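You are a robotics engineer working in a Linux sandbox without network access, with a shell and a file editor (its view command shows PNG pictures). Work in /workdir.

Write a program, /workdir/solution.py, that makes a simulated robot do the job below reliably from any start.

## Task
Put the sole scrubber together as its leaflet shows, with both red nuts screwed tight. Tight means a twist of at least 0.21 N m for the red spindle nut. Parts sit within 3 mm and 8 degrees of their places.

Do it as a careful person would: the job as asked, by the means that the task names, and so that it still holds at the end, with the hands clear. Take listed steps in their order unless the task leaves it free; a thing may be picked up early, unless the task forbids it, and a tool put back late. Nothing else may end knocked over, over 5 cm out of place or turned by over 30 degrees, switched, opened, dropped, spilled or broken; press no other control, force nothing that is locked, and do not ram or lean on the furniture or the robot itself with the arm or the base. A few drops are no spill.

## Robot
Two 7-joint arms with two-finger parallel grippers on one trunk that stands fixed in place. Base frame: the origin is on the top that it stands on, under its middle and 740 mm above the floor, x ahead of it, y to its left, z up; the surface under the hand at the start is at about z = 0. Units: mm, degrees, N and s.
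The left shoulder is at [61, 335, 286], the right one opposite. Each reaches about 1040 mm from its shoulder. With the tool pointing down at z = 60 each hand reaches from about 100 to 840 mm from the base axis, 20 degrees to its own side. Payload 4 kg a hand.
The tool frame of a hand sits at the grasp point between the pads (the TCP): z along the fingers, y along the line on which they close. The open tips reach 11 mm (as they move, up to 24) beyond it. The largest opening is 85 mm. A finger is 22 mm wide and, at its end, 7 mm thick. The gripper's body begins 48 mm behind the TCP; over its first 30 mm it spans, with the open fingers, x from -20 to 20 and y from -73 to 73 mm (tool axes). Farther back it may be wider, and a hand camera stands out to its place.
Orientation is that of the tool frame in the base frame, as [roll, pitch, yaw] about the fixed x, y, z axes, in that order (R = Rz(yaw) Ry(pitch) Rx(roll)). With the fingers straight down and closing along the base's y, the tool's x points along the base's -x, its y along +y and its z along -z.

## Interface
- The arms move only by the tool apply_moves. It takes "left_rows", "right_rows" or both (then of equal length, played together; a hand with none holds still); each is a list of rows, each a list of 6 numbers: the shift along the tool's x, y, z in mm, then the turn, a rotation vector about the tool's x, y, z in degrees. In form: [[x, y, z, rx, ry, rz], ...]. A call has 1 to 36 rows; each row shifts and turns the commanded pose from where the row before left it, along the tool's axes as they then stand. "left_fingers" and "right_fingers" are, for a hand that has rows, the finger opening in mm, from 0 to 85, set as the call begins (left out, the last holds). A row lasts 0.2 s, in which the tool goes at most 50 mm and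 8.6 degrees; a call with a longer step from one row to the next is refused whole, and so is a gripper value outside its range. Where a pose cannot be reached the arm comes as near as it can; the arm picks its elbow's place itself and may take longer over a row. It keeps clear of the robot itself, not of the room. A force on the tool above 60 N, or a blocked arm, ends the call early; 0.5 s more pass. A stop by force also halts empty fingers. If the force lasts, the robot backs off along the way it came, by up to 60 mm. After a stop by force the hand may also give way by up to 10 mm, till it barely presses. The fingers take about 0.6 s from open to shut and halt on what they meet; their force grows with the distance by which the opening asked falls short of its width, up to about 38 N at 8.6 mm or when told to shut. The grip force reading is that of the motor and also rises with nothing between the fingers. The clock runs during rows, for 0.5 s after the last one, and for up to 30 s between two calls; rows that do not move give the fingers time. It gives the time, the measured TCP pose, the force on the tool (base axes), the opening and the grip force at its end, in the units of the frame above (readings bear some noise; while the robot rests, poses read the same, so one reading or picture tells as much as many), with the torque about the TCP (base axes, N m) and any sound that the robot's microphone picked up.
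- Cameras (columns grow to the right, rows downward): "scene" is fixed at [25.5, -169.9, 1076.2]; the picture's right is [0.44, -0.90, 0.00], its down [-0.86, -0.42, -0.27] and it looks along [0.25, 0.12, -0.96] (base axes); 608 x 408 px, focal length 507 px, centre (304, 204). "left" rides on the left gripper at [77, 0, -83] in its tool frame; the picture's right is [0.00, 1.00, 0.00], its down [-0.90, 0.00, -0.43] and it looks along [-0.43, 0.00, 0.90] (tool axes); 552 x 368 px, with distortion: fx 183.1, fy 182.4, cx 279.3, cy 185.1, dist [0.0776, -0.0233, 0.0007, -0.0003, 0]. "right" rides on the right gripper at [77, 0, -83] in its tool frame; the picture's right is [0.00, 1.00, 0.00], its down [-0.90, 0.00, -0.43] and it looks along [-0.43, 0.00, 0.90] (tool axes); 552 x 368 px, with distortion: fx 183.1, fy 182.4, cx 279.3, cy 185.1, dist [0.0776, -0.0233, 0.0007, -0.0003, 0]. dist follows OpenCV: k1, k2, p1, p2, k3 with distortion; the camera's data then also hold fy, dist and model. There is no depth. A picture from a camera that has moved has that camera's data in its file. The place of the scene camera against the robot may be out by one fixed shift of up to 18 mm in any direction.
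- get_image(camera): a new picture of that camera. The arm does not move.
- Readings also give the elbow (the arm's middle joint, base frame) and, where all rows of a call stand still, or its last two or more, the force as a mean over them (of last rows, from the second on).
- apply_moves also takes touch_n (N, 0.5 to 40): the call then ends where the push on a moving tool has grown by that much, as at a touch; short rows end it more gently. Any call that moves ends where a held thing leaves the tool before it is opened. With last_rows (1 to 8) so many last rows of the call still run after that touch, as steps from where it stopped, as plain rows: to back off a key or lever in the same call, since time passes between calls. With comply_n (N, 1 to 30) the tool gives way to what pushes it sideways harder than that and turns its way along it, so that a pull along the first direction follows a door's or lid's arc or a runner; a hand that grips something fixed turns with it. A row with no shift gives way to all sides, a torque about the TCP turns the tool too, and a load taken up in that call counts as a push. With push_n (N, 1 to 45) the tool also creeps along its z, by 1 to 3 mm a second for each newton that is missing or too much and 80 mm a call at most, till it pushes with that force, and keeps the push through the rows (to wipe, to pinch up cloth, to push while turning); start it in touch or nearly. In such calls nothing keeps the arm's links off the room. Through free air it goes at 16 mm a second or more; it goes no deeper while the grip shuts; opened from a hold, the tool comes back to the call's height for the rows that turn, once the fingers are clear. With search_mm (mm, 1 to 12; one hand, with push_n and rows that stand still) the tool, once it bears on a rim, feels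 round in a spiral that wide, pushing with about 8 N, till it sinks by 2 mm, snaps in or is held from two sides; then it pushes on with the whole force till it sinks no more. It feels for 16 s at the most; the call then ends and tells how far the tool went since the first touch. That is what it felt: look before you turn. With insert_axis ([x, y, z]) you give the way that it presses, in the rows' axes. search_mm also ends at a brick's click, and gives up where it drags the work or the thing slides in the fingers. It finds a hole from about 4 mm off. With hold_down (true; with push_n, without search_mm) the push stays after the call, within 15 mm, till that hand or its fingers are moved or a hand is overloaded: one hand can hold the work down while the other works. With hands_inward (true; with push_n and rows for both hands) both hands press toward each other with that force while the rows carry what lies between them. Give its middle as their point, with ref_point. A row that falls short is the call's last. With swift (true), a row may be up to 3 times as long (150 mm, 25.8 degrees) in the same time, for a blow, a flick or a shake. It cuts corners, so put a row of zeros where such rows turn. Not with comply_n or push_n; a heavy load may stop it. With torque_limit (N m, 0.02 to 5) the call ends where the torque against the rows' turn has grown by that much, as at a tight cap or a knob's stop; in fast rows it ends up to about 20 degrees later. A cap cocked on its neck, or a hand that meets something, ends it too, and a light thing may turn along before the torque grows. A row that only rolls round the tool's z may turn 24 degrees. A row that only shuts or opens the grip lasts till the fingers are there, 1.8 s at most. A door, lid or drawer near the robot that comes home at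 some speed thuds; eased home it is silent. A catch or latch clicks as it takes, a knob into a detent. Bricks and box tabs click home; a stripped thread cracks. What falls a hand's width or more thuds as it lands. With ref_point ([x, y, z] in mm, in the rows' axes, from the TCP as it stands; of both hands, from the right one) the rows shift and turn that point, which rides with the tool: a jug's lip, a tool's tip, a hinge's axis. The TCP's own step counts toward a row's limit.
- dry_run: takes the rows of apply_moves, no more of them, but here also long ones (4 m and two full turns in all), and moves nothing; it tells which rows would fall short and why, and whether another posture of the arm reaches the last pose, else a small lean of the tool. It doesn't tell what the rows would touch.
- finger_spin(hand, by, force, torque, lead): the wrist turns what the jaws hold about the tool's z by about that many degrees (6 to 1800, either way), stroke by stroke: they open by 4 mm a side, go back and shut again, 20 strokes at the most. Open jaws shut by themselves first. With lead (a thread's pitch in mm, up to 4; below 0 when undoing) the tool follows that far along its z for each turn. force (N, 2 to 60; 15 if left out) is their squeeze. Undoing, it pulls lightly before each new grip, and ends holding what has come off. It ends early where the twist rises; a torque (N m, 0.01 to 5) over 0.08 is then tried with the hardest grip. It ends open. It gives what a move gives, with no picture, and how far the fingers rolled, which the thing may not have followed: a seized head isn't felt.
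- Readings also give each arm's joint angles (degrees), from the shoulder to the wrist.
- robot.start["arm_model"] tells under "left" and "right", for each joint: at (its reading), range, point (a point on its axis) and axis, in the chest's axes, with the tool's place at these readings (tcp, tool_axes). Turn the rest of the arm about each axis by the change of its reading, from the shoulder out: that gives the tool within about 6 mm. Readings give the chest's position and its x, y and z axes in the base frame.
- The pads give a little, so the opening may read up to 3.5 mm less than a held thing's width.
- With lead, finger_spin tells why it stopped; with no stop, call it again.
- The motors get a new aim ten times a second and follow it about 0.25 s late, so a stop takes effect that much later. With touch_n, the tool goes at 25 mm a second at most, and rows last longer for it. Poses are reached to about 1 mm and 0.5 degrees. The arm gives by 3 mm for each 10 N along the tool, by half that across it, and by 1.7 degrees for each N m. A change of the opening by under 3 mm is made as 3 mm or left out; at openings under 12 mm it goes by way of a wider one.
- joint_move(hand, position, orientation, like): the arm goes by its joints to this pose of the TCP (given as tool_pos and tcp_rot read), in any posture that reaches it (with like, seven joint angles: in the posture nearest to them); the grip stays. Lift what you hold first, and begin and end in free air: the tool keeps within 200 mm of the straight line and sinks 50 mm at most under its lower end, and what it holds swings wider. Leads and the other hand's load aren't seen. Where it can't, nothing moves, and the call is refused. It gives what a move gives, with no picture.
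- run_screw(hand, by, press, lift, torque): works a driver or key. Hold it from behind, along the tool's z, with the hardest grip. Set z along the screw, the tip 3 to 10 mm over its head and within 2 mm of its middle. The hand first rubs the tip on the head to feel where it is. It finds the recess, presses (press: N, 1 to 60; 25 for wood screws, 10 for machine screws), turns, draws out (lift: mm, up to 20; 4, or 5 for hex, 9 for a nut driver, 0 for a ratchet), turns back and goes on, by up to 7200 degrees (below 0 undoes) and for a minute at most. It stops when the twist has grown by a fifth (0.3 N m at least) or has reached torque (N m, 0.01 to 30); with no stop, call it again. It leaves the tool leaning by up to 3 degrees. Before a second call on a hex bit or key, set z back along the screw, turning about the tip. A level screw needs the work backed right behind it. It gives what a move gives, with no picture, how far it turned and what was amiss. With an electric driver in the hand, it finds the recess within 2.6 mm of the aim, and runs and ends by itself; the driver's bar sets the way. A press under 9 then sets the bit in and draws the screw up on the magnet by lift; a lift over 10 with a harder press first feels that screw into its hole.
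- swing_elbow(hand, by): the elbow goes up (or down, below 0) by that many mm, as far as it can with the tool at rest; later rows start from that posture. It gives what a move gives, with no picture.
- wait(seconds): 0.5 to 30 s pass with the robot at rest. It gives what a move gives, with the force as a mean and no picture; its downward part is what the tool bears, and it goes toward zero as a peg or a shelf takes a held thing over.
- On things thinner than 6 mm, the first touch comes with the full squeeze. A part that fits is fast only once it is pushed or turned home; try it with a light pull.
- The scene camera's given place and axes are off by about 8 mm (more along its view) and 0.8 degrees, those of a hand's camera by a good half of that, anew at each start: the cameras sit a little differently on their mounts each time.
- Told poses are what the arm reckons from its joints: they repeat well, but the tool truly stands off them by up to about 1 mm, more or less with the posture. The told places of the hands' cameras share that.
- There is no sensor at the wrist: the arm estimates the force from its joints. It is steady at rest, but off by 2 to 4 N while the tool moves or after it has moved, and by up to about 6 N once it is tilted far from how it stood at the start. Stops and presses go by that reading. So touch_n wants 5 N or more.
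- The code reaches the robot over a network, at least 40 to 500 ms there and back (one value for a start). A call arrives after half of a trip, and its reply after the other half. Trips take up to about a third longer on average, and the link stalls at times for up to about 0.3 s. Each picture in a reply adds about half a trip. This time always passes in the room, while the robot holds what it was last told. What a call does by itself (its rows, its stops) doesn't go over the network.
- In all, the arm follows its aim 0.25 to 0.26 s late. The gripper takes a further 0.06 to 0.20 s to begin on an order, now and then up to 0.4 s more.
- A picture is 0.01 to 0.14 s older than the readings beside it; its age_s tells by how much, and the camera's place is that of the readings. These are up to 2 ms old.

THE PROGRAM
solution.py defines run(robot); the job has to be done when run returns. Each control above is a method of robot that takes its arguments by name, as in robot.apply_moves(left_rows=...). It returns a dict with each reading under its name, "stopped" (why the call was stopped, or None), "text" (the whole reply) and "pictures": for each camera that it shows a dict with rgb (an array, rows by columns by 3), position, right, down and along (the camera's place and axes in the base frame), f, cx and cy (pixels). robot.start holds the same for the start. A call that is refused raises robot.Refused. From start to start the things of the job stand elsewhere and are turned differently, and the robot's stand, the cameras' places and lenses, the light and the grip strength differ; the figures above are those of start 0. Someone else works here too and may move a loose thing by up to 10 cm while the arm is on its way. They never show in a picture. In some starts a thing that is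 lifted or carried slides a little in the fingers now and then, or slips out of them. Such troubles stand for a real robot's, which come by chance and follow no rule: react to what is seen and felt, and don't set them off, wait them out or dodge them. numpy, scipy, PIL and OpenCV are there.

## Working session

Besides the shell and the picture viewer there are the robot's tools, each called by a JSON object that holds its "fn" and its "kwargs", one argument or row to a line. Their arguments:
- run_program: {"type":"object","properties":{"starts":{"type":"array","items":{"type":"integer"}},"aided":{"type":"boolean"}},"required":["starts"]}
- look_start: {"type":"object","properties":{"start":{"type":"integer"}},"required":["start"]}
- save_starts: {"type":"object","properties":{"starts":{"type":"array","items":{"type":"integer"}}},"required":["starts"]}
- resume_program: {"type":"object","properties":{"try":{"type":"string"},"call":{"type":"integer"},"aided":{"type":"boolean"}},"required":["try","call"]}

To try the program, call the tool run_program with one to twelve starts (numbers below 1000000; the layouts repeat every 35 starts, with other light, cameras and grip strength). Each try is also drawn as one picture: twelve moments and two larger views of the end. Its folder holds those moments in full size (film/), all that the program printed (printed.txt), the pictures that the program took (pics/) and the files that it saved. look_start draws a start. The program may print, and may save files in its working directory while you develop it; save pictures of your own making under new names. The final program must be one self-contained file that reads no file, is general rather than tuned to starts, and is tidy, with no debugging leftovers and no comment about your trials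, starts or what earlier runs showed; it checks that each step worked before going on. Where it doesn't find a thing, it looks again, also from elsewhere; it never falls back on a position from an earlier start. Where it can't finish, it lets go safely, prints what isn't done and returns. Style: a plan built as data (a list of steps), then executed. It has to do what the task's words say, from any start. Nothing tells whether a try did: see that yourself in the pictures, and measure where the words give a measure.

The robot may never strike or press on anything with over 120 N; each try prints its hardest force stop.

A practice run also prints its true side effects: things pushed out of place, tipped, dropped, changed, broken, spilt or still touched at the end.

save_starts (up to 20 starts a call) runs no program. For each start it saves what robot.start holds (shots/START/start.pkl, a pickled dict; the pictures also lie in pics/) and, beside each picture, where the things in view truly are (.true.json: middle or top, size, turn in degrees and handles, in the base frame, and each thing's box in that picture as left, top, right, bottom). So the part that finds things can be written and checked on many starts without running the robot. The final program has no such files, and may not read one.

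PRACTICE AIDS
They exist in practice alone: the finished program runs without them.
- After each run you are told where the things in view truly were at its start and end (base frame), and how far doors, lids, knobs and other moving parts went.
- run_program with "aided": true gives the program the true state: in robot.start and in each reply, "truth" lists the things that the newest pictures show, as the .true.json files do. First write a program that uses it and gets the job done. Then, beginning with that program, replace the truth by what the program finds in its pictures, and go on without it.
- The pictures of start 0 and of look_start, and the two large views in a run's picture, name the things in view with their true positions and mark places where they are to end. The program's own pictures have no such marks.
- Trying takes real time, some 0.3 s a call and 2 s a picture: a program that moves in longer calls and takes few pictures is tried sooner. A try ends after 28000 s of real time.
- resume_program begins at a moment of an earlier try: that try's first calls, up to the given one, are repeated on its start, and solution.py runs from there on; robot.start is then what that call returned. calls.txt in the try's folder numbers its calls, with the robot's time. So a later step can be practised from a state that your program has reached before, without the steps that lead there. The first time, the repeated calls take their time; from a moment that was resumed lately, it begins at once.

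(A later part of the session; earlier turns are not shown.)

```bash
cd /workdir; cat mk.sh; wc -l src/*.py dev/*.py; cat src/a_head.py src/b_camera.py
```

```text
#!/bin/sh
cd /workdir
if [ "$1" = final ]; then cat src/[a-h]_*.py > solution.py; else cat src/[a-h]_*.py dev/hooks.py dev/rec.py > solution.py; fi
python -m pyflakes solution.py 2>/dev/null; python -c "import solution"; rm -f log.txt
   171 src/a_head.py
   217 src/b_camera.py
   293 src/c_parts.py
    61 src/d_arm.py
   111 src/e_map.py
   134 src/f_hand.py
   284 src/g_plan.py
   308 src/h_job.py
    24 dev/calls.py
    43 dev/caltruth.py
    63 dev/ds.py
    21 dev/e1.py
    18 dev/e10.py
    35 dev/e2.py
    31 dev/e3.py
    32 dev/e4.py
    28 dev/e5.py
    31 dev/e6.py
     8 dev/e7.py
    21 dev/e8.py
    19 dev/e9.py
    55 dev/hmodel.py
    40 dev/hmodel2.py
    54 dev/hooks.py
    33 dev/kin.py
    17 dev/leaf.py
     8 dev/mkgb.py
    18 dev/multi.py
    14 dev/pics.py
    45 dev/rec.py
    29 dev/sil.py
    23 dev/slides.py
     2 dev/sub.py
     6 dev/t1.py
    12 dev/t2.py
    18 dev/t3.py
    20 dev/t4.py
    17 dev/t5.py
    21 dev/t6.py
    19 dev/t7.py
     9 dev/t_cal.py
    24 dev/t_col.py
     9 dev/t_comp.py
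    21 dev/t_cov.py
    18 dev/t_ev.py
    12 dev/t_fl.py
    17 dev/t_geo.py
    15 dev/t_geo2.py
     6 dev/t_h.py
    18 dev/t_hard.py
    10 dev/t_m1.py
    22 dev/t_map.py
     9 dev/t_path.py
    34 dev/t_plan.py
    15 dev/t_s1.py
    28 dev/t_s2.py
    14 dev/t_s3.py
    17 dev/t_s4.py
    15 dev/t_s5.py
    14 dev/t_seat.py
    12 dev/t_spot.py
    17 dev/t_sw2.py
     7 dev/t_sw3.py
    20 dev/t_sweep.py
     9 dev/t_tr.py
    42 dev/v0.py
    17 dev/x_nut.py
    41 dev/xlib.py
     7 dev/zoom.py
  2903 total
"""Put the sole scrubber together as its leaflet shows.

The hand cameras survey the bench, are calibrated on the housing, and yield the parts and a
height map of all that stands in the way.  PLAN is then executed step by step: for each step a
part, an arm and a grasp are chosen that keep clear of the map, and the result is checked.
Lengths are in mm and angles in degrees; the bench top is at z = 0.
"""
from contextlib import suppress
from dataclasses import dataclass, field
from functools import cache, cached_property
from itertools import product

import cv2
import numpy as np
from scipy import ndimage
from scipy.optimize import least_squares
from scipy.spatial.transform import Rotation

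# ---------------------------------------------------------------- the kit and its leaflet

PLAN = [  # (action, part, side of the housing: -1 right, 0 middle, +1 left)
    ("mount", "flange", -1), ("mount", "flange", 1), ("mount", "brush", 0),
    ("mount", "black ring", -1), ("mount", "black ring", 1),
    ("mount", "blue ring", -1), ("mount", "blue ring", 1),
    ("mount", "white ring", -1), ("mount", "white ring", 1),
    ("mount", "flange", -1), ("mount", "flange", 1),
    ("mount", "guard", -1), ("mount", "guard", 1),
    ("mount", "nut", -1), ("tighten", "nut", -1),
    ("mount", "nut", 1), ("tighten", "nut", 1),
]


@dataclass(frozen=True)
class Kind:
    slabs: tuple  # from its foot up: half sizes along its own x and y, and the height of each slab's top
    period: float  # the turn after which it fits again; 0 if it fits at any turn
    width: float  # between the pads, which close along its y
    floor: float  # height of the fingertips over its foot when it is held
    falls: tuple = ()  # the other ways in which it can lie, as turns about its own axes

    @cached_property
    def half(self):
        return max(self.slabs)[:2]

    @property
    def height(self):
        return self.slabs[-1][2]

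    @property
    def round(self):
        return self.half[0] == self.half[1]

    @property
    def middle(self):
        return np.array([0, 0, self.height / 2])

    @cached_property
    def hull(self):
        """Points whose convex hull is the part's."""
        points, bottom = [], 0.0
        for half_x, half_y, top in self.slabs:
            for z in (bottom, top):
                points += list(circle(half_x, z, 24)[0]) if self.round else product((-half_x, half_x), (-half_y, half_y), [z])
            bottom = top
        return np.array(points)


RING = Kind(((27.5, 27.5, 18.0),), 90.0, 55.0, 3.0, (("y", 90),))
KINDS = {"flange": Kind(((20.0, 20.0, 9.0),), 90.0, 40.0, 2.0),
         "black ring": RING, "blue ring": RING, "white ring": RING,
         "nut": Kind(((10.0, 10.0, 4.0), (15.0, 15.0, 14.0)), 0.0, 29.0, 4.0, (("y", 90), ("y", 180))),
         "guard": Kind(((45.0, 9.0, 15.0), (45.0, 2.5, 62.0)), 180.0, 4.0, 40.0, (("x", 98), ("y", 90))),
         "brush": Kind(((45.0, 25.0, 12.0), (42.5, 22.5, 32.0)), 180.0, 45.0, 15.0, (("x", 90), ("y", 90), ("y", 180)))}
CELL, LEVEL_STEP = 2.0, 6.0  # of the bench maps
BOARD_Z = 300.0  # how high a leaning board is taken to be

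# The housing, in its own frame: x across, y along, origin on the bench under its middle.
DECK_Z, FRAME_Z, COLLAR_Z, SHOULDER_Z, PIN_Z = 50.0, 57.0, 56.0, 122.0, 143.0
THREAD_Z = 135.0  # of a nut's foot as it takes the thread
SPINDLE_Y, SLOT_Y, COLLAR_R, FRAME_WALL = 80.0, 135.0, 16.0, 4.0
FRAMES = [(0.0, 45.7, 25.7), (-SLOT_Y, 45.7, 9.7), (SLOT_Y, 45.7, 9.7)]  # y, inner half sizes
HOUSING_HALF = (72.0, 152.0)
HUB_R, HOLE_HALF = 14.3, 6.5
THREAD_PITCH = 1.25

UP = np.array([0.0, 0.0, 1.0])
HANDS = ("right", "left")
SIDE = {"right": -1, "left": 1}


# ---------------------------------------------------------------- small geometry

def turn(axis, angle):
    """Rotation matrix about one of the axes 'x', 'y', 'z'."""
    c, s = np.cos(np.radians(angle)), np.sin(np.radians(angle))
    return np.array({"x": [[1, 0, 0], [0, c, -s], [0, s, c]],
                     "y": [[c, 0, s], [0, 1, 0], [-s, 0, c]],
                     "z": [[c, -s, 0], [s, c, 0], [0, 0, 1]]}[axis], float)


def pointing_down(yaw, lean=0.0):
    """Tool axes with the camera looking toward yaw; lean tips the hand about its closing line."""
    return turn("z", yaw) @ np.diag([-1.0, 1.0, -1.0]) @ turn("y", lean)


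def wrap(angle, period=360.0):
    return (angle + period / 2) % period - period / 2


def unit(vectors):
    return vectors / np.maximum(np.linalg.norm(vectors, axis=-1, keepdims=True), 1e-9)


@dataclass
class Pose:
    p: np.ndarray
    R: np.ndarray

    @staticmethod
    def flat(x, y, z=0.0, yaw=0.0):
        return Pose(np.array([x, y, z], float), turn("z", yaw))

    @property
    def yaw(self):
        return np.degrees(np.arctan2(self.R[1, 0], self.R[0, 0]))

    @property
    def upright(self):
        """Whether a part in this pose stands level on its foot."""
        return bool(self.R[2, 2] > 0.9999)

    def __call__(self, points):
        return np.asarray(points) @ self.R.T + self.p

    def __mul__(self, other):
        return Pose(self(other.p), self.R @ other.R)

    def inverse(self):
        return Pose(-self.R.T @ self.p, self.R.T)

    def shifted(self, by):
        return Pose(self.p + by, self.R)

    def step_to(self, other):
        """The shift and the turn (rotation vector), in this pose's own axes, that lead to the other."""
        return np.r_[self.R.T @ (other.p - self.p), Rotation.from_matrix(self.R.T @ other.R).as_rotvec(degrees=True)]

    def nudged(self, step):
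        """This pose after a shift and a turn (rotation vector) in its own axes."""
        return self * Pose(np.asarray(step[:3], float), Rotation.from_rotvec(step[3:], degrees=True).as_matrix())


def circle(radius, z, count=32):
    """Points of a level circle and their outward normals."""
    angles = np.linspace(0, 2 * np.pi, count, endpoint=False)
    normals = np.c_[np.cos(angles), np.sin(angles), np.zeros(count)]
    return normals * radius + UP * z, normals


def rectangle(half_x, half_y, z, corner, spacing):
    """Points on the sides of a level rectangle, short of its corners, and their outward normals."""
    points, normals = [], []
    for normal in np.array([[1.0, 0, 0], [-1, 0, 0], [0, 1, 0], [0, -1, 0]]):
        along = np.cross(UP, normal)
        out, half = abs(normal @ [half_x, half_y, 0]), abs(along @ [half_x, half_y, 0]) - corner
        for offset in np.linspace(-half, half, max(2, int(2 * half / spacing) + 1)):
            points.append(normal * out + along * offset + UP * z)
            normals.append(normal)
    return np.array(points), np.array(normals)


# ---------------------------------------------------------------- pictures

FINGER_OUTLINE = [(0, 335), (70, 268), (130, 245), (178, 202), (236, 202), (236, 285), (324, 285),
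                  (324, 202), (382, 202), (430, 245), (490, 268), (552, 325), (552, 368), (0, 368)]


class Eye:
    """A hand camera: its lens, its white balance and its mount on the tool."""

    def __init__(self, picture, tool):
        self.focal = np.array([picture["f"], picture["fy"]])
        self.centre = np.array([picture["cx"], picture["cy"]])
        self.dist = np.array(picture["dist"])
        axes = np.c_[picture["right"], picture["down"], picture["along"]]
        self.mount = tool.inverse() * Pose(np.array(picture["position"], float), axes)
        self.free = np.zeros(picture["rgb"].shape[:2], np.uint8)  # pixels not hidden by open fingers
        self.free[3:-3, 3:-3] = 1
        cv2.fillPoly(self.free, [np.array(FINGER_OUTLINE)], 0)
        self.white = np.ones(3, np.float32)

    def balance(self, views):
        """Take the bench, which fills most of these views, as neutral grey of brightness 1."""
        self.white = np.median(np.concatenate([v.rgb[self.free > 0][::7] for v in views]), 0).astype(np.float32)

    def pixels(self, points):
        """Pixels of points given in the camera's axes, and whether the lens takes them in."""
        depth = np.maximum(points[..., 2], 1e-3)
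        x, y = np.clip(points[..., 0] / depth, -3, 3), np.clip(points[..., 1] / depth, -3, 3)
        k1, k2, p1, p2, k3 = self.dist.tolist()
        r2 = x * x + y * y
        gain = 1 + r2 * (k1 + r2 * (k2 + r2 * k3))
        bent = np.stack([x * gain + 2 * p1 * x * y + p2 * (r2 + 2 * x * x),
                         y * gain + 2 * p2 * x * y + p1 * (r2 + 2 * y * y)], -1)
        return bent * self.focal + self.centre, (points[..., 2] > 1) & (r2 < 3.0)


class View:
    """One picture and the tool pose it was taken from."""

    def __init__(self, eye, rgb, tool):
        self.eye, self.rgb, self.tool = eye, rgb, tool

    @property
    def camera(self):
        return self.tool * self.eye.mount

    def project(self, points, camera=None):
        camera = camera or self.camera
        return self.eye.pixels((points - camera.p) @ camera.R)[0]

    def locate(self, points):
        """Pixels of the points (far outside the picture where the lens misses them)."""
        camera = self.camera
        pixels, seen = self.eye.pixels((points - camera.p) @ camera.R)
        return np.where(seen[..., None], pixels, -99).astype(np.float32)

    def sample(self, image, points):
        """Values of the image at a 2-D array of points, and where open fingers don't hide them."""
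        pixels = self.locate(points)
        return (cv2.remap(image, pixels, None, cv2.INTER_LINEAR),
                cv2.remap(self.eye.free, pixels, None, cv2.INTER_NEAREST) > 0)

    def shows(self, points):
        return self.sample(self.eye.free, points[None])[1][0]

    def colours(self):
        return self.rgb.astype(np.float32) / self.eye.white

    def channel(self, name):
        return tint(self.colours(), name)


def tint(colours, name):
    """How much white-balanced colours show the named quality."""
    red, green, blue = np.moveaxis(colours, -1, 0)
    level = colours.max(-1) + 0.12
    return {"light": lambda: (red + green + blue) / 3,
            "warm": lambda: red - blue,
            "green": lambda: (green - red) / level,
            "red": lambda: (red - green - np.abs(green - blue)) / level,
            "orange": lambda: np.minimum(red - blue, 2.5 * (green - blue)) / level,
            "yellow": lambda: (np.minimum(red, green) - blue) / level,
            "blue": lambda: (blue - red) / level}[name]()


def level_grid(xs, ys, z):
    return np.stack(np.broadcast_arrays(xs[:, None], ys[None, :], z), -1)


def match_oblong(image, cell, half_x, half_y):
    """For each cell of a map, how well an oblong there is filled and set off from its rim, and its best turn."""
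    reach = int((np.hypot(half_x, half_y) + 15) / cell)
    offsets, yaws, scores = np.arange(-reach, reach + 1) * cell, np.arange(0, 180, 3), []
    for yaw in yaws:
        beyond = np.abs(level_grid(offsets, offsets, 0.0) @ turn("z", yaw))[..., :2] - [half_x, half_y]
        core, rim = beyond.max(-1) < 0, (beyond.max(-1) >= 0) & (beyond.max(-1) < 12)
        ends, sides = rim & (beyond[..., 0] >= 0), rim & (beyond[..., 1] >= 0)
        scores.append(cv2.filter2D(image, -1, core / core.sum() - 0.25 * (ends / ends.sum() + sides / sides.sum())))
    return np.max(scores, 0), yaws[np.argmax(scores, 0)]


def find_edges(view, image, points, normals, reach, sign):
    """Search the image across the model's edges for the steepest rise (sign 1), fall (-1) or either (0).

    Returns the pixels found, the search directions and the steepness.
    """
    start = view.project(points)
    along = view.project(points + 0.1 * np.cross(UP, normals)) - start
    across = unit(along[:, ::-1] * [1, -1])
    across *= np.sign(((view.project(points + 0.1 * normals) - start) * across).sum(1))[:, None]
    return search_across(image, start, across, reach, sign)


def search_across(image, start, across, reach, sign):
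    steps = np.arange(-reach - 0.75, reach + 0.76, 0.25)
    track = (start[:, None] + steps[None, :, None] * across[:, None]).astype(np.float32)
    profile = cv2.remap(image, track, None, cv2.INTER_CUBIC)
    slope = profile[:, 4:] - profile[:, :-4]
    slope = np.where(np.reshape(sign, (-1, 1)) == 0, np.abs(slope), slope * np.reshape(sign, (-1, 1)))
    best, rows = slope[:, 1:-1].argmax(1) + 1, np.arange(len(start))
    before, peak, after = slope[rows, best - 1], slope[rows, best], slope[rows, best + 1]
    fine = np.clip(0.5 * (before - after) / np.minimum(before - 2 * peak + after, -1e-6), -1, 1)
    return start + (steps[best + 2] + 0.25 * fine)[:, None] * across, across, peak


# ---------------------------------------------------------------- the housing, and calibration on it

def spot_housing(views):
    """Rough pose of the housing: the green oblong of its size that the views agree on."""
    xs, ys = np.arange(100, 800, 2 * CELL), np.arange(-600, 600, 2 * CELL)
    votes, count = 0, 0
    for view in views:
        green, seen = view.sample(view.channel("green"), level_grid(xs, ys, DECK_Z))
        votes, count = votes + (seen & (green > 0.13)), count + seen
    green = ndimage.grey_closing(votes / np.maximum(count, 2), 5) ** 3
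    scores, yaws = match_oblong(green.astype(np.float32), 2 * CELL, *HOUSING_HALF)
    row, column = np.unravel_index(scores.argmax(), scores.shape)
    return Pose.flat(xs[row], ys[column], 0, wrap(yaws[row, column], 180)) if scores.max() > 0.3 else None


def match_frames(view, housing):
    """Pixels of the deck's four outer frame corners, by matching a drawing of the black frames."""
    cell = 1.5
    xs, ys = np.arange(-105, 105.1, cell), np.arange(-195, 195.1, cell)
    x, y = np.meshgrid(xs[28:-28], ys[28:-28], indexing="ij")
    black = np.hypot(x, np.abs(y) - SPINDLE_Y) < COLLAR_R
    for middle, half_x, half_y in FRAMES:
        outside = np.maximum(np.abs(x) - half_x, np.abs(y - middle) - half_y)
        black |= (outside > -0.5) & (outside < FRAME_WALL + 0.5)
    drawing = cv2.GaussianBlur(black.astype(np.float32), (0, 0), 1.0)
    drawing -= cv2.GaussianBlur(drawing, (0, 0), 5.0)
    shade = -np.log(view.colours()[..., 1] + 0.1)
    best = (-1.0, None)
    for scale, yaw in product(np.arange(0.94, 1.061, 0.015), np.arange(-6, 6.1, 1.5)):
        guess = housing * Pose.flat(0, 0, (DECK_Z + FRAME_Z) / 2, yaw)
        top, seen = view.sample(shade, guess(level_grid(xs * scale, ys * scale, 0.0)))
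        seen = seen.astype(np.float32)
        top = seen * (top - cv2.GaussianBlur(top * seen, (0, 0), 5.0) / (cv2.GaussianBlur(seen, (0, 0), 5.0) + 1e-3))
        _, score, _, (column, row) = cv2.minMaxLoc(cv2.matchTemplate(top, drawing, cv2.TM_CCORR_NORMED))
        if score > best[0]:
            best = (score, guess, scale, np.array([row - 28, column - 28, 0]) * cell)
    _, guess, scale, shift = best
    corners = np.array([[sx * 46.0, sy * 110.0, 0.0] for sx, sy in product((-1, 1), (-1, 1))])
    return corners + UP * (DECK_Z + FRAME_Z) / 2, view.project(guess((corners + shift) * scale))


def frame_edges(view, housing, reach):
    """Outline of the frames and collars against the green deck: model points, pixels, directions."""
    pieces = []
    for middle, half_x, half_y in FRAMES:
        for wall, outward in ((0.0, -1), (FRAME_WALL, 1)):
            points, normals = rectangle(half_x + wall, half_y + wall, 0.0, 5 + wall, 6)
            pieces.append((points + [0, middle, 0], normals * outward))
    for side in (-1, 1):
        points, normals = circle(COLLAR_R, 0.0, 16)
        pieces.append((points + [0, side * SPINDLE_Y, 0], normals))
    points, normals = map(np.concatenate, zip(*pieces))
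    facing = ((housing.inverse()(view.camera.p) - points) * normals).sum(1) > 0
    points[:, 2] = np.where(facing, DECK_Z, FRAME_Z)
    pixels = view.locate(housing(points))
    usable = view.shows(housing(points))
    for side in (-1, 1):
        spindle = view.project(housing(np.linspace([0, side * SPINDLE_Y, DECK_Z], [0, side * SPINDLE_Y, PIN_Z], 30)))
        usable &= np.linalg.norm(pixels[:, None] - spindle, axis=2).min(1) > 9
    points, normals = points[usable], normals[usable]
    found, across, steep = find_edges(view, view.colours()[..., 1].copy(), housing(points), normals @ housing.R.T, reach, 1)
    clear = steep > 0.4 * np.median(steep)
    return points[clear], found[clear], across[clear]


def calibrate(views, housing):
    """Fit the camera's mount and the housing's pose to views from all round.

    Returns the pose and the median misfit in pixels.
    """
    eye = views[0].eye

    def adjust(sights):
        def moved(step):
            return housing * Pose.flat(step[0], step[1], 0, step[2]), eye.mount.nudged(step[3:])

        def misfit(step):
            pose, mount = moved(step)
            return np.concatenate([((view.project(pose(points), view.tool * mount) - found) * across).sum(1)
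                                   for view, (points, found, across) in zip(views, sights)] + [0.05 * step])

        fit = least_squares(misfit, np.zeros(9), loss="soft_l1", f_scale=0.3, max_nfev=25)
        return (*moved(fit.x), np.median(np.abs(fit.fun)))

    matches = [match_frames(view, housing) for view in views]
    housing, eye.mount, error = adjust([(np.repeat(corners, 2, 0), np.repeat(pixels, 2, 0), np.tile(np.eye(2), (4, 1)))
                                        for corners, pixels in matches])
    for reach in (2.0, 1.5, 1.0):
        housing, eye.mount, error = adjust([frame_edges(view, housing, reach) for view in views])
    return housing, error
```

```bash
cd /workdir; cat src/c_parts.py
```

```text
# ---------------------------------------------------------------- finding the parts

SHIFT, RISE, TURN = [0, 1], [2], [5]  # what a fit may change, of bench_steps
SEEN = 0.62  # how well the views have to bear out a part


def ramp(values, low, high):
    return np.clip((values - low) / (high - low), 0, 1)


def band(image, inner, outer):
    """Mean of a bench map over a ring round each cell."""
    reach = int(outer / CELL)
    radius = np.hypot(*np.mgrid[-reach:reach + 1, -reach:reach + 1]) * CELL
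    kernel = ((radius >= inner) & (radius <= outer)).astype(np.float32)
    return cv2.filter2D(image, -1, kernel / kernel.sum())


def evidence(view, xs, ys, base):
    """For each kind a map of how much the view speaks for such a part standing there, and a map of what it sees."""
    colours = view.colours()
    flange, seen = view.sample(colours, level_grid(xs, ys, base + KINDS["flange"].height))
    light = tint(flange, "light")
    face = band(light, 10.5, 17) + 1e-3
    blemish = np.sqrt(np.abs(band(light * light, 10.5, 17) / face ** 2 - 1))
    blemish += band(np.abs(tint(flange, "blue")) + np.abs(tint(flange, "green")), 0, 17)
    maps = {"flange": ramp(1 - band(light, 0, 4.5) / face - 2 * blemish, 0.1, 0.35) * ramp(face, 0.4, 0.6)}

    red = ramp(tint(flange, "red"), 0.2, 0.35)
    maps["nut"] = ramp(band(red, 5, 12) - 1.5 * band(red, 20, 28), 0.45, 0.7)

    ring = view.sample(colours, level_grid(xs, ys, base + RING.height))[0]
    light, orange = tint(ring, "light"), ramp(tint(ring, "orange"), 0.15, 0.3)
    hub = ramp(band(orange, 9.5, 13) - band(orange, 18, 25), 0.5, 0.7)
    hub *= ramp(1 - band(light, 0, 4.5) / (band(light, 9.5, 13) + 0.05), 0.2, 0.4)
    blue, bright = ramp(band(tint(ring, "blue"), 18, 25), 0.25, 0.4), ramp(band(light, 18, 25), 0.35, 0.55)
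    maps["blue ring"] = hub * blue
    maps["white ring"] = hub * (1 - blue) * bright
    maps["black ring"] = hub * (1 - blue) * (1 - bright)

    yellow = ramp(tint(colours, "yellow"), 0.25, 0.38)
    smooth = cv2.blur(colours, (3, 3))
    brown = ramp(tint(smooth, "orange"), 0.12, 0.25) * (1 - yellow)
    bristles = brown * ramp(tint(smooth, "light"), 0.45, 0.3)
    for name, layers in (("guard", ((yellow, 5), (yellow, 30), (yellow, 52))), ("brush", ((brown, 8), (bristles, 26)))):
        maps[name] = np.min([view.sample(image, level_grid(xs, ys, base + z))[0] for image, z in layers], 0)
    return maps, band(seen.astype(np.float32), 0, 14) > 0.9


def spot_parts(views, xs, ys, base=0.0):
    """All that looks like a part standing at this height in the area, best first: (name, rough pose)."""
    votes, count = dict.fromkeys(KINDS, 0), 0
    for view in views:
        maps, seen = evidence(view, xs, ys, base)
        count = count + seen
        for name, kind in KINDS.items():
            votes[name] = votes[name] + seen * (cv2.dilate(maps[name], np.ones((3, 3))) if kind.round else maps[name])
    found = []
    for name, kind in KINDS.items():
        share = (votes[name] / np.maximum(count, min(len(views), 4))).astype(np.float32)
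        best, yaws = ((cv2.GaussianBlur(share, (0, 0), 1.0), np.zeros_like(share)) if kind.round else
                      match_oblong(share, CELL, kind.half[0], kind.width / 2 + 1))
        while best.max() > 0.25:
            row, column = np.unravel_index(best.argmax(), best.shape)
            found.append((best.max(), name, Pose.flat(xs[row], ys[column], base, yaws[row, column])))
            best[np.hypot(xs[:, None] - xs[row], ys - ys[column]) < 1.4 * kind.half[0]] = 0
    return [(name, pose) for _, name, pose in sorted(found, key=lambda entry: -entry[0])]


def outline(name):
    """A part's level edges: points and outward normals, their heights on the side toward the camera and
    on the far side (None where there is no edge to go by), the tint that shows them and its outward change."""
    kind = KINDS[name]
    top, hole = kind.height, rectangle(HOLE_HALF, HOLE_HALF, 0, 2.2, 2)
    if name == "flange":
        return [(hole, top, top, "light", 1)]
    if name == "nut":
        return [(circle(3.7, 0, 12), top, top, "warm", 1), (circle(14.6, 0), 5.0, top, "red", -1)]
    if name == "guard":
        return [(rectangle(45, 9, 0, 3, 3), 0.7, 14.3, "yellow", -1), (rectangle(45, 2.5, 0, 2, 6), None, top - 1, "yellow", -1)]
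    if name == "brush":
        points, normals = rectangle(42.5, 22.5, 0, 7, 4)
        sides = normals[:, 1] != 0
        return [(rectangle(45, 25, 0, 7, 3), 1.5, None, "warm", -1), ((points[sides], normals[sides]), None, top - 2, "orange", -1)]
    return [(hole, top, top, "warm", 1), (circle(HUB_R, 0), top, top, "warm", -1)]


def part_edges(view, name, pose, reach):
    """The part's edges in a view: model points, pixels found, search directions, and which are distinct."""
    eye, pieces = pose.inverse()(view.camera.p), []
    for (points, normals), near, far, channel, sign in outline(name):
        heights = np.where(((eye - points) * normals).sum(1) > 0, np.float64(near), np.float64(far))
        keep = np.isfinite(heights)
        points, normals = (points + np.outer(heights, UP))[keep], normals[keep]
        if keep.any():
            found, across, steep = find_edges(view, view.channel(channel), pose(points), normals @ pose.R.T, reach, sign)
            pieces.append((points, found, across, steep > 0.05))
    return [np.concatenate(column) for column in zip(*pieces)]


def fit_part(views, name, pose, freedoms, reaches=(4.0, 2.0, 1.5)):
    """Fit a part's pose to its edges; the freedoms are the steps, in its own axes, that it may take.

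    Returns the pose and the share of its edges that are where that pose puts them.
    """
    for reach in reaches:
        sights = [part_edges(view, name, pose, reach) for view in views]

        def misfit(amounts):
            moved = pose.nudged(amounts @ freedoms)
            return np.concatenate([np.where(distinct, ((view.project(moved(points)) - found) * across).sum(1), 9)
                                   for view, (points, found, across, distinct) in zip(views, sights)] + [0.02 * amounts])

        fit = least_squares(misfit, np.zeros(len(freedoms)), loss="soft_l1", f_scale=0.3, max_nfev=20)
        pose = pose.nudged(fit.x @ freedoms)
    return pose, np.mean(np.abs(fit.fun[:-len(freedoms)]) < 1.0)


def fit_by_hole(views, name, pose, freedoms):
    """Like fit_part for a part with a square hole, whose turn comes from the fourfold pattern of light round it."""
    spokes = circle(1, 0, 48)[1]
    rim = np.multiply.outer([1.05, 1.17, 1.3], spokes) * HOLE_HALF + UP * KINDS[name].height

    def squared(pose):
        light = sum(view.sample(view.channel("light"), pose(rim))[0].sum(0) for view in views)
        return pose * Pose.flat(0, 0, 0, np.angle(light @ (spokes[:, 0] + 1j * spokes[:, 1]) ** 4, deg=True) / 4)

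    for reaches in ((4.0, 2.0), (1.5,)):
        pose = squared(pose)
        pose, support = fit_part(views, name, pose, bench_steps(pose)[freedoms], reaches)
    return squared(pose), support


def bench_steps(pose):
    """Shifts along and turns about the bench's x, y and z, as steps in the pose's own axes."""
    return np.kron(np.eye(2), pose.R)


class Silhouettes:
    """The patches of a part's colour in some views, to which its shape can be fitted however it lies."""
    FAN = circle(1, 0, 24)[1][:, :2].T

    def __init__(self, views, name):
        self.views, self.name, self.kind = views, name, KINDS[name]
        self.masks, self.patches = [self.colouring(view.colours()) for view in views], []
        for mask in self.masks:
            fine = (cv2.resize(mask, None, fx=3, fy=3) > 0).astype(np.uint8)
            contours = cv2.findContours(fine, cv2.RETR_EXTERNAL, cv2.CHAIN_APPROX_SIMPLE)[0]
            self.patches.append([(cv2.convexHull(contour).astype(np.float32) - 1) / 3
                                 for contour in contours if cv2.contourArea(contour) > 100])

    def colouring(self, colours):
        """Positive where the picture has the part's colour; of a ring, only the hub counts."""
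        if self.name == "brush":
            smooth = cv2.GaussianBlur(colours, (0, 0), 0.8)
            return np.minimum(tint(smooth, "orange") - 0.13, 0.38 - cv2.dilate(tint(smooth, "yellow"), np.ones((3, 3))))
        quality, least = {"guard": ("yellow", 0.28), "nut": ("red", 0.2)}.get(self.name, ("orange", 0.2))
        return tint(colours, quality) - least

    def shape(self, view, pose):
        """Points that span the part's colour as this view sees it."""
        if self.kind is RING:
            return pose(circle(HUB_R, RING.height * (pose.inverse()(view.camera.p)[2] > RING.height / 2), 24)[0])
        rounding = 0.0 if self.kind.round else 1.5
        return pose(self.kind.hull - rounding * np.sign(self.kind.hull - self.kind.middle))

    def compare(self, view, patches, pose):
        """How far the patches at this pose reach in each direction, which of these the view shows, and their overlap."""
        points = self.shape(view, pose)
        pixels = view.project(points)
        expected, area = cv2.convexHull(pixels.astype(np.float32)), cv2.contourArea
        shown = view.shows(points)[(pixels @ self.FAN).argmax(0)]
        own = [patch for patch in patches if cv2.intersectConvexConvex(expected, patch)[0] > 0.4 * min(area(patch), area(expected))]
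        if not own:
            return np.zeros(len(shown)), shown & False, 0.0
        found = cv2.convexHull(np.concatenate(own))
        common = cv2.intersectConvexConvex(expected, found)[0]
        return (found[:, 0] @ self.FAN).max(0), shown, common / (area(expected) + area(found) - common)

    def fit(self, pose, freedoms):
        """The pose that fits best near this one, and how well it overlaps the patches."""
        for loss in ("soft_l1", "cauchy"):
            sights = [self.compare(view, patches, pose) for view, patches in zip(self.views, self.patches)]
            steps = bench_steps(pose)[freedoms]

            def misfit(amounts):
                moved = pose.nudged(amounts @ steps)
                return np.concatenate([(reach - (view.project(self.shape(view, moved)) @ self.FAN).max(0))[shown]
                                       for view, (reach, shown, _) in zip(self.views, sights)] + [0.01 * amounts])

            pose = pose.nudged(least_squares(misfit, np.zeros(len(steps)), loss=loss, f_scale=0.7, max_nfev=20).x @ steps)
        return pose, np.median([self.compare(view, patches, pose)[2] for view, patches in zip(self.views, self.patches)])

    def wood_match(self, pose):
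        """How much lighter a brush in this pose looks where its wood is than where its bristles are."""
        face = rectangle(25, 10, 0, 0, 10)[0]
        pieces = [rectangle(45, 25, 6, 8, 10), rectangle(42, 22, 24, 8, 10), (face, 0 * face - UP), (face + UP * 30, 0 * face + UP)]
        points, normals = map(np.concatenate, zip(*pieces))
        total = 0
        for view in self.views:
            facing = np.maximum((unit(pose.inverse()(view.camera.p) - points) * normals).sum(1) - 0.3, 0)
            total += (view.sample(view.channel("light"), pose(points)[None])[0][0] - 0.3) @ (facing * np.sign(12 - points[:, 2]))
        return total

    def spot(self, xs, ys, solids):
        """Places off the solids at which the views agree on the part's colour, best first."""
        grid = np.array([level_grid(xs, ys, z) for z in np.arange(5, 130, 10)])
        votes = count = 0
        for view, mask in zip(self.views, self.masks):
            colour, seen = view.sample(mask, np.concatenate(grid))
            votes, count = votes + (seen & (colour > 0)), count + seen
        share = (votes / np.maximum(count, 3)).reshape(grid.shape[:3]) ** 2
        for solid in solids:
            share[share > 0] *= solid.distance(grid[share > 0]) > 3
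        share, places = ndimage.gaussian_filter(share, (0.5, 2, 2)), []
        while share.max() > 0.05 and len(places) < 4:
            places.append(grid[np.unravel_index(share.argmax(), share.shape)])
            share[np.linalg.norm(grid - places[-1], axis=-1) < 50] = 0
        return places

    def fit_anyhow(self, place):
        """The best fit for a part with its middle near this place and any side down: on the bench, or else on something."""
        kind, fits = self.kind, []
        for side, yaw in product((("z", 0), *kind.falls), range(0, 360, 45)):
            axes = turn("z", yaw) @ turn(*side)
            raised = Pose(place - axes @ kind.middle, axes)
            pose, overlap = self.fit(raised, SHIFT + RISE + TURN)
            fits += [self.fit(pose.shifted(UP * -pose(kind.hull)[:, 2].min()), SHIFT + TURN), (pose, overlap - 0.1)]
        pose, overlap = max(fits, key=lambda fit: fit[1])
        if self.name == "brush":
            pose = max(pose, pose * Pose(2 * kind.middle, turn("x", 180)), key=self.wood_match)
        return pose, overlap


def measure(views, name, pose):
    """Pose of a part that lies about so, and how well the views bear it out (0 to 1)."""
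    kind = KINDS[name]
    if kind.period == 90 and pose.upright:
        return fit_by_hole(views, name, pose, SHIFT)
    freedoms = SHIFT if kind.round and pose.upright else SHIFT + TURN
    pose, overlap = Silhouettes(views, name).fit(pose, freedoms)
    if pose.upright:
        pose = fit_part(views, name, pose, bench_steps(pose)[freedoms], (4.0, 2.0, 1.5)[name != "brush":])[0]
    return pose, overlap


def showing(views, place):
    """The four nearest views that show a place."""
    rim = place + circle(12, 0, 6)[0]
    return sorted((view for view in views if view.shows(rim).all()), key=lambda view: np.linalg.norm(view.camera.p - place))[:4]


def sight(views, name, pose):
    """Measure a part near this pose in the nearest views that show it; None if they don't bear it out."""
    kind = KINDS[name]
    views = showing(views, pose(kind.middle))
    for chosen in [views] * (len(views) > 1) + [[view] for view in views]:
        found, support = measure(chosen, name, pose)
        if support > SEEN and np.linalg.norm(found.p - pose.p) < 0.8 * kind.half[0]:
            return found
    return None


def on_seat(views, name, seat):
    """Whether the views show a part of this name on this seat."""
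    kind = KINDS[name]
    if kind.period != 90:
        pose, support = measure(views, name, seat)
        return support > 0.5 and np.abs(seat.step_to(pose)).max() < 6
    circles = seat([circle(radius, kind.height)[0] for radius in (11.5, kind.half[0] - 4)])
    hub, rim = np.median(np.concatenate([view.sample(view.colours(), circles)[0] for view in views], 1), 1)
    if tint(hub, "orange") < 0.1:
        return name == "flange" and tint(hub, "light") > 0.5
    return name == ("blue ring" if tint(rim, "blue") > 0.35 else "white ring" if tint(rim, "light") > 0.5 else "black ring")


def spot_lost(views, name, xs, ys, solids):
    """The pose of a part of this name that lies in the area in any way, off the known solids; or None."""
    kind = KINDS[name]

    def fits():
        for base in (0.0, 12.0, 24.0, DECK_Z + 4) if kind.period == 90 else ():
            for found, rough in spot_parts(views, xs, ys, base):
                if found == name and showing(views, rough.p)[1:]:
                    yield fit_by_hole(showing(views, rough.p), name, rough, SHIFT + RISE * (base > 0))
        for place in Silhouettes(views, name).spot(xs[::2], ys[::2], solids) if kind.falls else ():
            if showing(views, place)[1:]:
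                yield Silhouettes(showing(views, place), name).fit_anyhow(place)

    return next((pose for pose, support in fits()
                 if support > SEEN and min(solid.distance(pose(kind.middle)) for solid in solids) > -3), None)
```

```bash
cd /workdir; cat src/d_arm.py src/e_map.py
```

```text
# ---------------------------------------------------------------- the arms

class Arm:
    """Kinematics of one arm, kept in the elbow-up posture in which its links lie in an upright plane."""

    def __init__(self, start, hand):
        model = start["arm_model"][hand]
        chest = Pose(np.array(start["chest position"]), np.array(start["chest axes"]).T)
        points, tcp = chest(model["point"]), chest(model["tcp"])
        self.shoulder = np.array([points[0, 0], points[0, 1], points[1, 2]])
        self.upper, self.fore, self.hand = np.linalg.norm(np.diff([*points[1:6:2], tcp], axis=0), axis=1)
        self.limits = np.array(model["range"]) + np.outer([5, 3, 3, 4, 5, 4, 7], [1, -1])
        self.limits[3, 0], self.limits[5, 0] = 22, 12  # a nearly straight elbow or wrist follows rows badly
        side = SIDE[hand]
        self.signs = np.array([-side, 1, side, 1, side, 1, side])

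    def posture(self, tool):
        """Joint angles that reach the tool pose, or None."""
        wrist = tool.p - self.hand * tool.R[:, 2] - self.shoulder
        bend = (wrist @ wrist - self.upper ** 2 - self.fore ** 2) / (2 * self.upper * self.fore)
        if abs(bend) > 1:
            return None
        bend = np.arccos(bend)
        pitch = np.arctan2(np.hypot(*wrist[:2]), wrist[2]) - np.arctan2(self.fore * np.sin(bend),
                                                                        self.upper + self.fore * np.cos(bend))
        swing, pitch, bend = np.degrees([np.arctan2(wrist[1], wrist[0]), pitch, bend])
        rest = (turn("z", swing) @ turn("y", pitch + bend)).T @ tool.R * [-1, -1, 1]
        roll = np.degrees(np.arctan2(rest[1, 2], rest[0, 2]))
        rest = turn("z", -roll) @ rest
        tip, spin = np.degrees([np.arctan2(rest[0, 2], rest[2, 2]), np.arctan2(rest[1, 0], rest[1, 1])])
        joints = np.array([swing, pitch, 0, bend, roll, tip, spin]) * self.signs
        return joints if np.all((joints > self.limits[:, 0]) & (joints < self.limits[:, 1])) else None

    def follow(self, tools):
        """Postures that go smoothly through a row of tool poses, or None."""
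        postures = []
        for tool in tools:
            postures.append(self.posture(tool))
            if postures[-1] is None:
                return None
        return postures if np.abs(np.diff(postures, axis=0)).max(initial=0) < 35 else None

    def legs(self, start, goal):
        """Postures that cut a swing into legs so short that the arm takes each straight in its joints."""
        middle = (start + goal) / 2
        ends = [self.links(joints)[2].p for joints in (start, middle, goal)]
        if np.linalg.norm((ends[0] + ends[2]) / 2 - ends[1]) < 70 and np.all(np.abs(goal - start) < [90] * 6 + [140]):
            return [goal]
        return self.legs(start, middle) + self.legs(middle, goal)

    def links(self, joints):
        """Elbow, wrist and tool pose at these joint angles."""
        q = joints * self.signs
        axes = turn("z", q[0]) @ turn("y", q[1])
        elbow = self.shoulder + self.upper * axes[:, 2]
        axes = axes @ turn("z", q[2]) @ turn("y", q[3])
        wrist = elbow + self.fore * axes[:, 2]
        axes = axes @ turn("z", q[4]) @ turn("y", q[5]) @ turn("z", q[6]) * [-1, -1, 1]
        return elbow, wrist, Pose(wrist + self.hand * axes[:, 2], axes)


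# ---------------------------------------------------------------- what stands in the way

class Solid:
    """An upright convex prism with a level or sloping top."""

    def __init__(self, corners, top, slope=(0.0, 0.0), shrink=0.0):
        self.corners = cv2.convexHull(np.asarray(corners, np.float32)[:, :2].copy())[:, 0].astype(float)
        self.normals = unit(np.roll(self.corners, -1, 0) - self.corners)[:, ::-1] * [1, -1]
        self.offsets = (self.normals * self.corners).sum(1) - shrink
        self.top, self.slope = top, np.array(slope)
        self.middle = np.append(self.corners.mean(0), 0.0)

    @staticmethod
    def box(pose, half, top):
        return Solid(pose([[x * half[0], y * half[1], 0] for x, y in product((-1, 1), (-1, 1))]), top)

    @staticmethod
    def column(middle, radius, top):
        return Solid(circle(radius, 0, 16)[0][:, :2] + middle[:2], top)

    def distance(self, points):
        side = (points[..., :2] @ self.normals.T - self.offsets).max(-1)
        above = (points[..., 2] - self.top - points[..., :2] @ self.slope) / np.hypot(1, np.linalg.norm(self.slope))
        return np.hypot(np.maximum(side, 0), np.maximum(above, 0)) + np.minimum(np.maximum(side, above), 0)


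def part_solid(kind, pose):
    hull = pose(kind.hull)
    return Solid(hull, hull[:, 2].max())


def sweep_heights(views, xs, ys):
    """Points at which the views agree on the pattern that they see, from a sweep of level planes."""
    shades = [cv2.GaussianBlur(np.log(view.channel("light") + 0.15), (0, 0), 0.7) for view in views]
    levels, agreement = np.arange(0, 280, LEVEL_STEP), []
    for z in levels:
        grid = level_grid(xs, ys, z).astype(np.float32)
        total, squares, count = np.zeros((3, len(xs), len(ys)), np.float32)
        for view, shade in zip(views, shades):
            if view.camera.p[2] > z + 50:
                pattern, seen = view.sample(shade, grid)
                seen = cv2.GaussianBlur(seen.astype(np.float32), (0, 0), 1.5) > 0.999
                pattern -= cv2.GaussianBlur(pattern, (0, 0), 1.5)
                pattern *= seen / np.sqrt(cv2.GaussianBlur(pattern * pattern, (0, 0), 1.8) + 1e-3)
                total, squares, count = total + pattern, squares + pattern * pattern, count + seen
        agreement.append(cv2.GaussianBlur(total * total - squares, (0, 0), 1.8) / np.maximum(count * (count - 1), 12))
    return level_grid(xs, ys, levels[np.argmax(agreement, 0)])[np.max(agreement, 0) > 0.25]


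def clusters(points, least):
    """Groups of at least so many points that hang together."""
    cells = np.round((points - points.min(0)) / [2 * CELL, 2 * CELL, LEVEL_STEP]).astype(int)
    filled = np.zeros(cells.max(0) + 1, bool)
    filled[tuple(cells.T)] = True
    labels = ndimage.label(ndimage.maximum_filter(filled, (7, 7, 4)))[0][tuple(cells.T)]
    return [points[labels == label] for label in np.flatnonzero(np.bincount(labels) >= least)]


def enclose(points):
    """A solid round the points; a leaning board is taken to go on above what was seen of it."""
    level = np.c_[points[:, :2], np.ones(len(points))]
    triples = np.random.default_rng(0).integers(len(points), size=(300, 3))
    planes = (np.linalg.pinv(level[triples]) @ points[triples, 2:])[..., 0]
    fits = np.abs(planes @ level.T - points[:, 2]) < 10
    board = fits[fits.sum(1).argmax()]
    *slope, top = np.linalg.lstsq(level[board], points[board, 2], rcond=None)[0]
    steepness = np.linalg.norm(slope)
    if steepness < 1 or board.mean() < 0.4 or points[board, 2].min() > 40:
        return Solid(points, np.percentile(points[:, 2], 90) + 8, shrink=2.0)
    seen = points[board, :2]
    foot, ridge = (seen + np.outer(z - top - seen @ slope, slope) / steepness ** 2 for z in (0.0, BOARD_Z))
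    return Solid(np.r_[foot, ridge], top + 5, slope, shrink=3.0)


def wall_behind(outward, offset):
    """The solid that fills all beyond a line."""
    along = np.array([-outward[1], outward[0]])
    return Solid([2000 * a * along + (offset + 2000 * b) * outward for a, b in product((-1, 1), (0, 1))], 3000.0)


def find_walls(marks, inside):
    """Walls that rise from long straight marks on the bench, beyond all the points inside."""
    walls = []
    while True:
        best = (150, None, None)
        for outward in circle(1, 0, 720)[1][:, :2]:
            beyond = np.sort(marks @ outward)
            beyond = beyond[beyond > (inside @ outward).max()]
            counts = np.searchsorted(beyond, beyond + 14) - np.arange(len(beyond))
            if len(beyond) and counts.max() > best[0]:
                best = (counts.max(), outward, beyond[counts.argmax()] + 7)
        _, outward, offset = best
        if outward is None:
            return walls
        walls.append(wall_behind(outward, offset))
        marks = marks[marks @ outward < offset - 25]


def map_bench(views, known):
    """Solids for all that the views show besides the known solids: furniture, leaflets and walls."""
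    def clear_of(solids, points):
        return points[np.min([solid.distance(points) for solid in solids], 0) > 22]

    points = clear_of(known, sweep_heights(views, np.arange(60, 840, 2 * CELL), np.arange(-680, 680, 2 * CELL)))
    solids = [enclose(group) for group in clusters(points[points[:, 2] > 15], 120)]
    solids = [solid for solid in solids if solid.distance(np.array([k.middle for k in known])).min() > 0]
    inside = np.concatenate([solid.corners for solid in known])
    unseen = wall_behind(np.array([1.0, 0.0]), max(inside[:, 0].max() + 80, 700))
    return solids + [unseen] + find_walls(clear_of(solids + [unseen], points[points[:, 2] < 9])[:, :2], inside)
```

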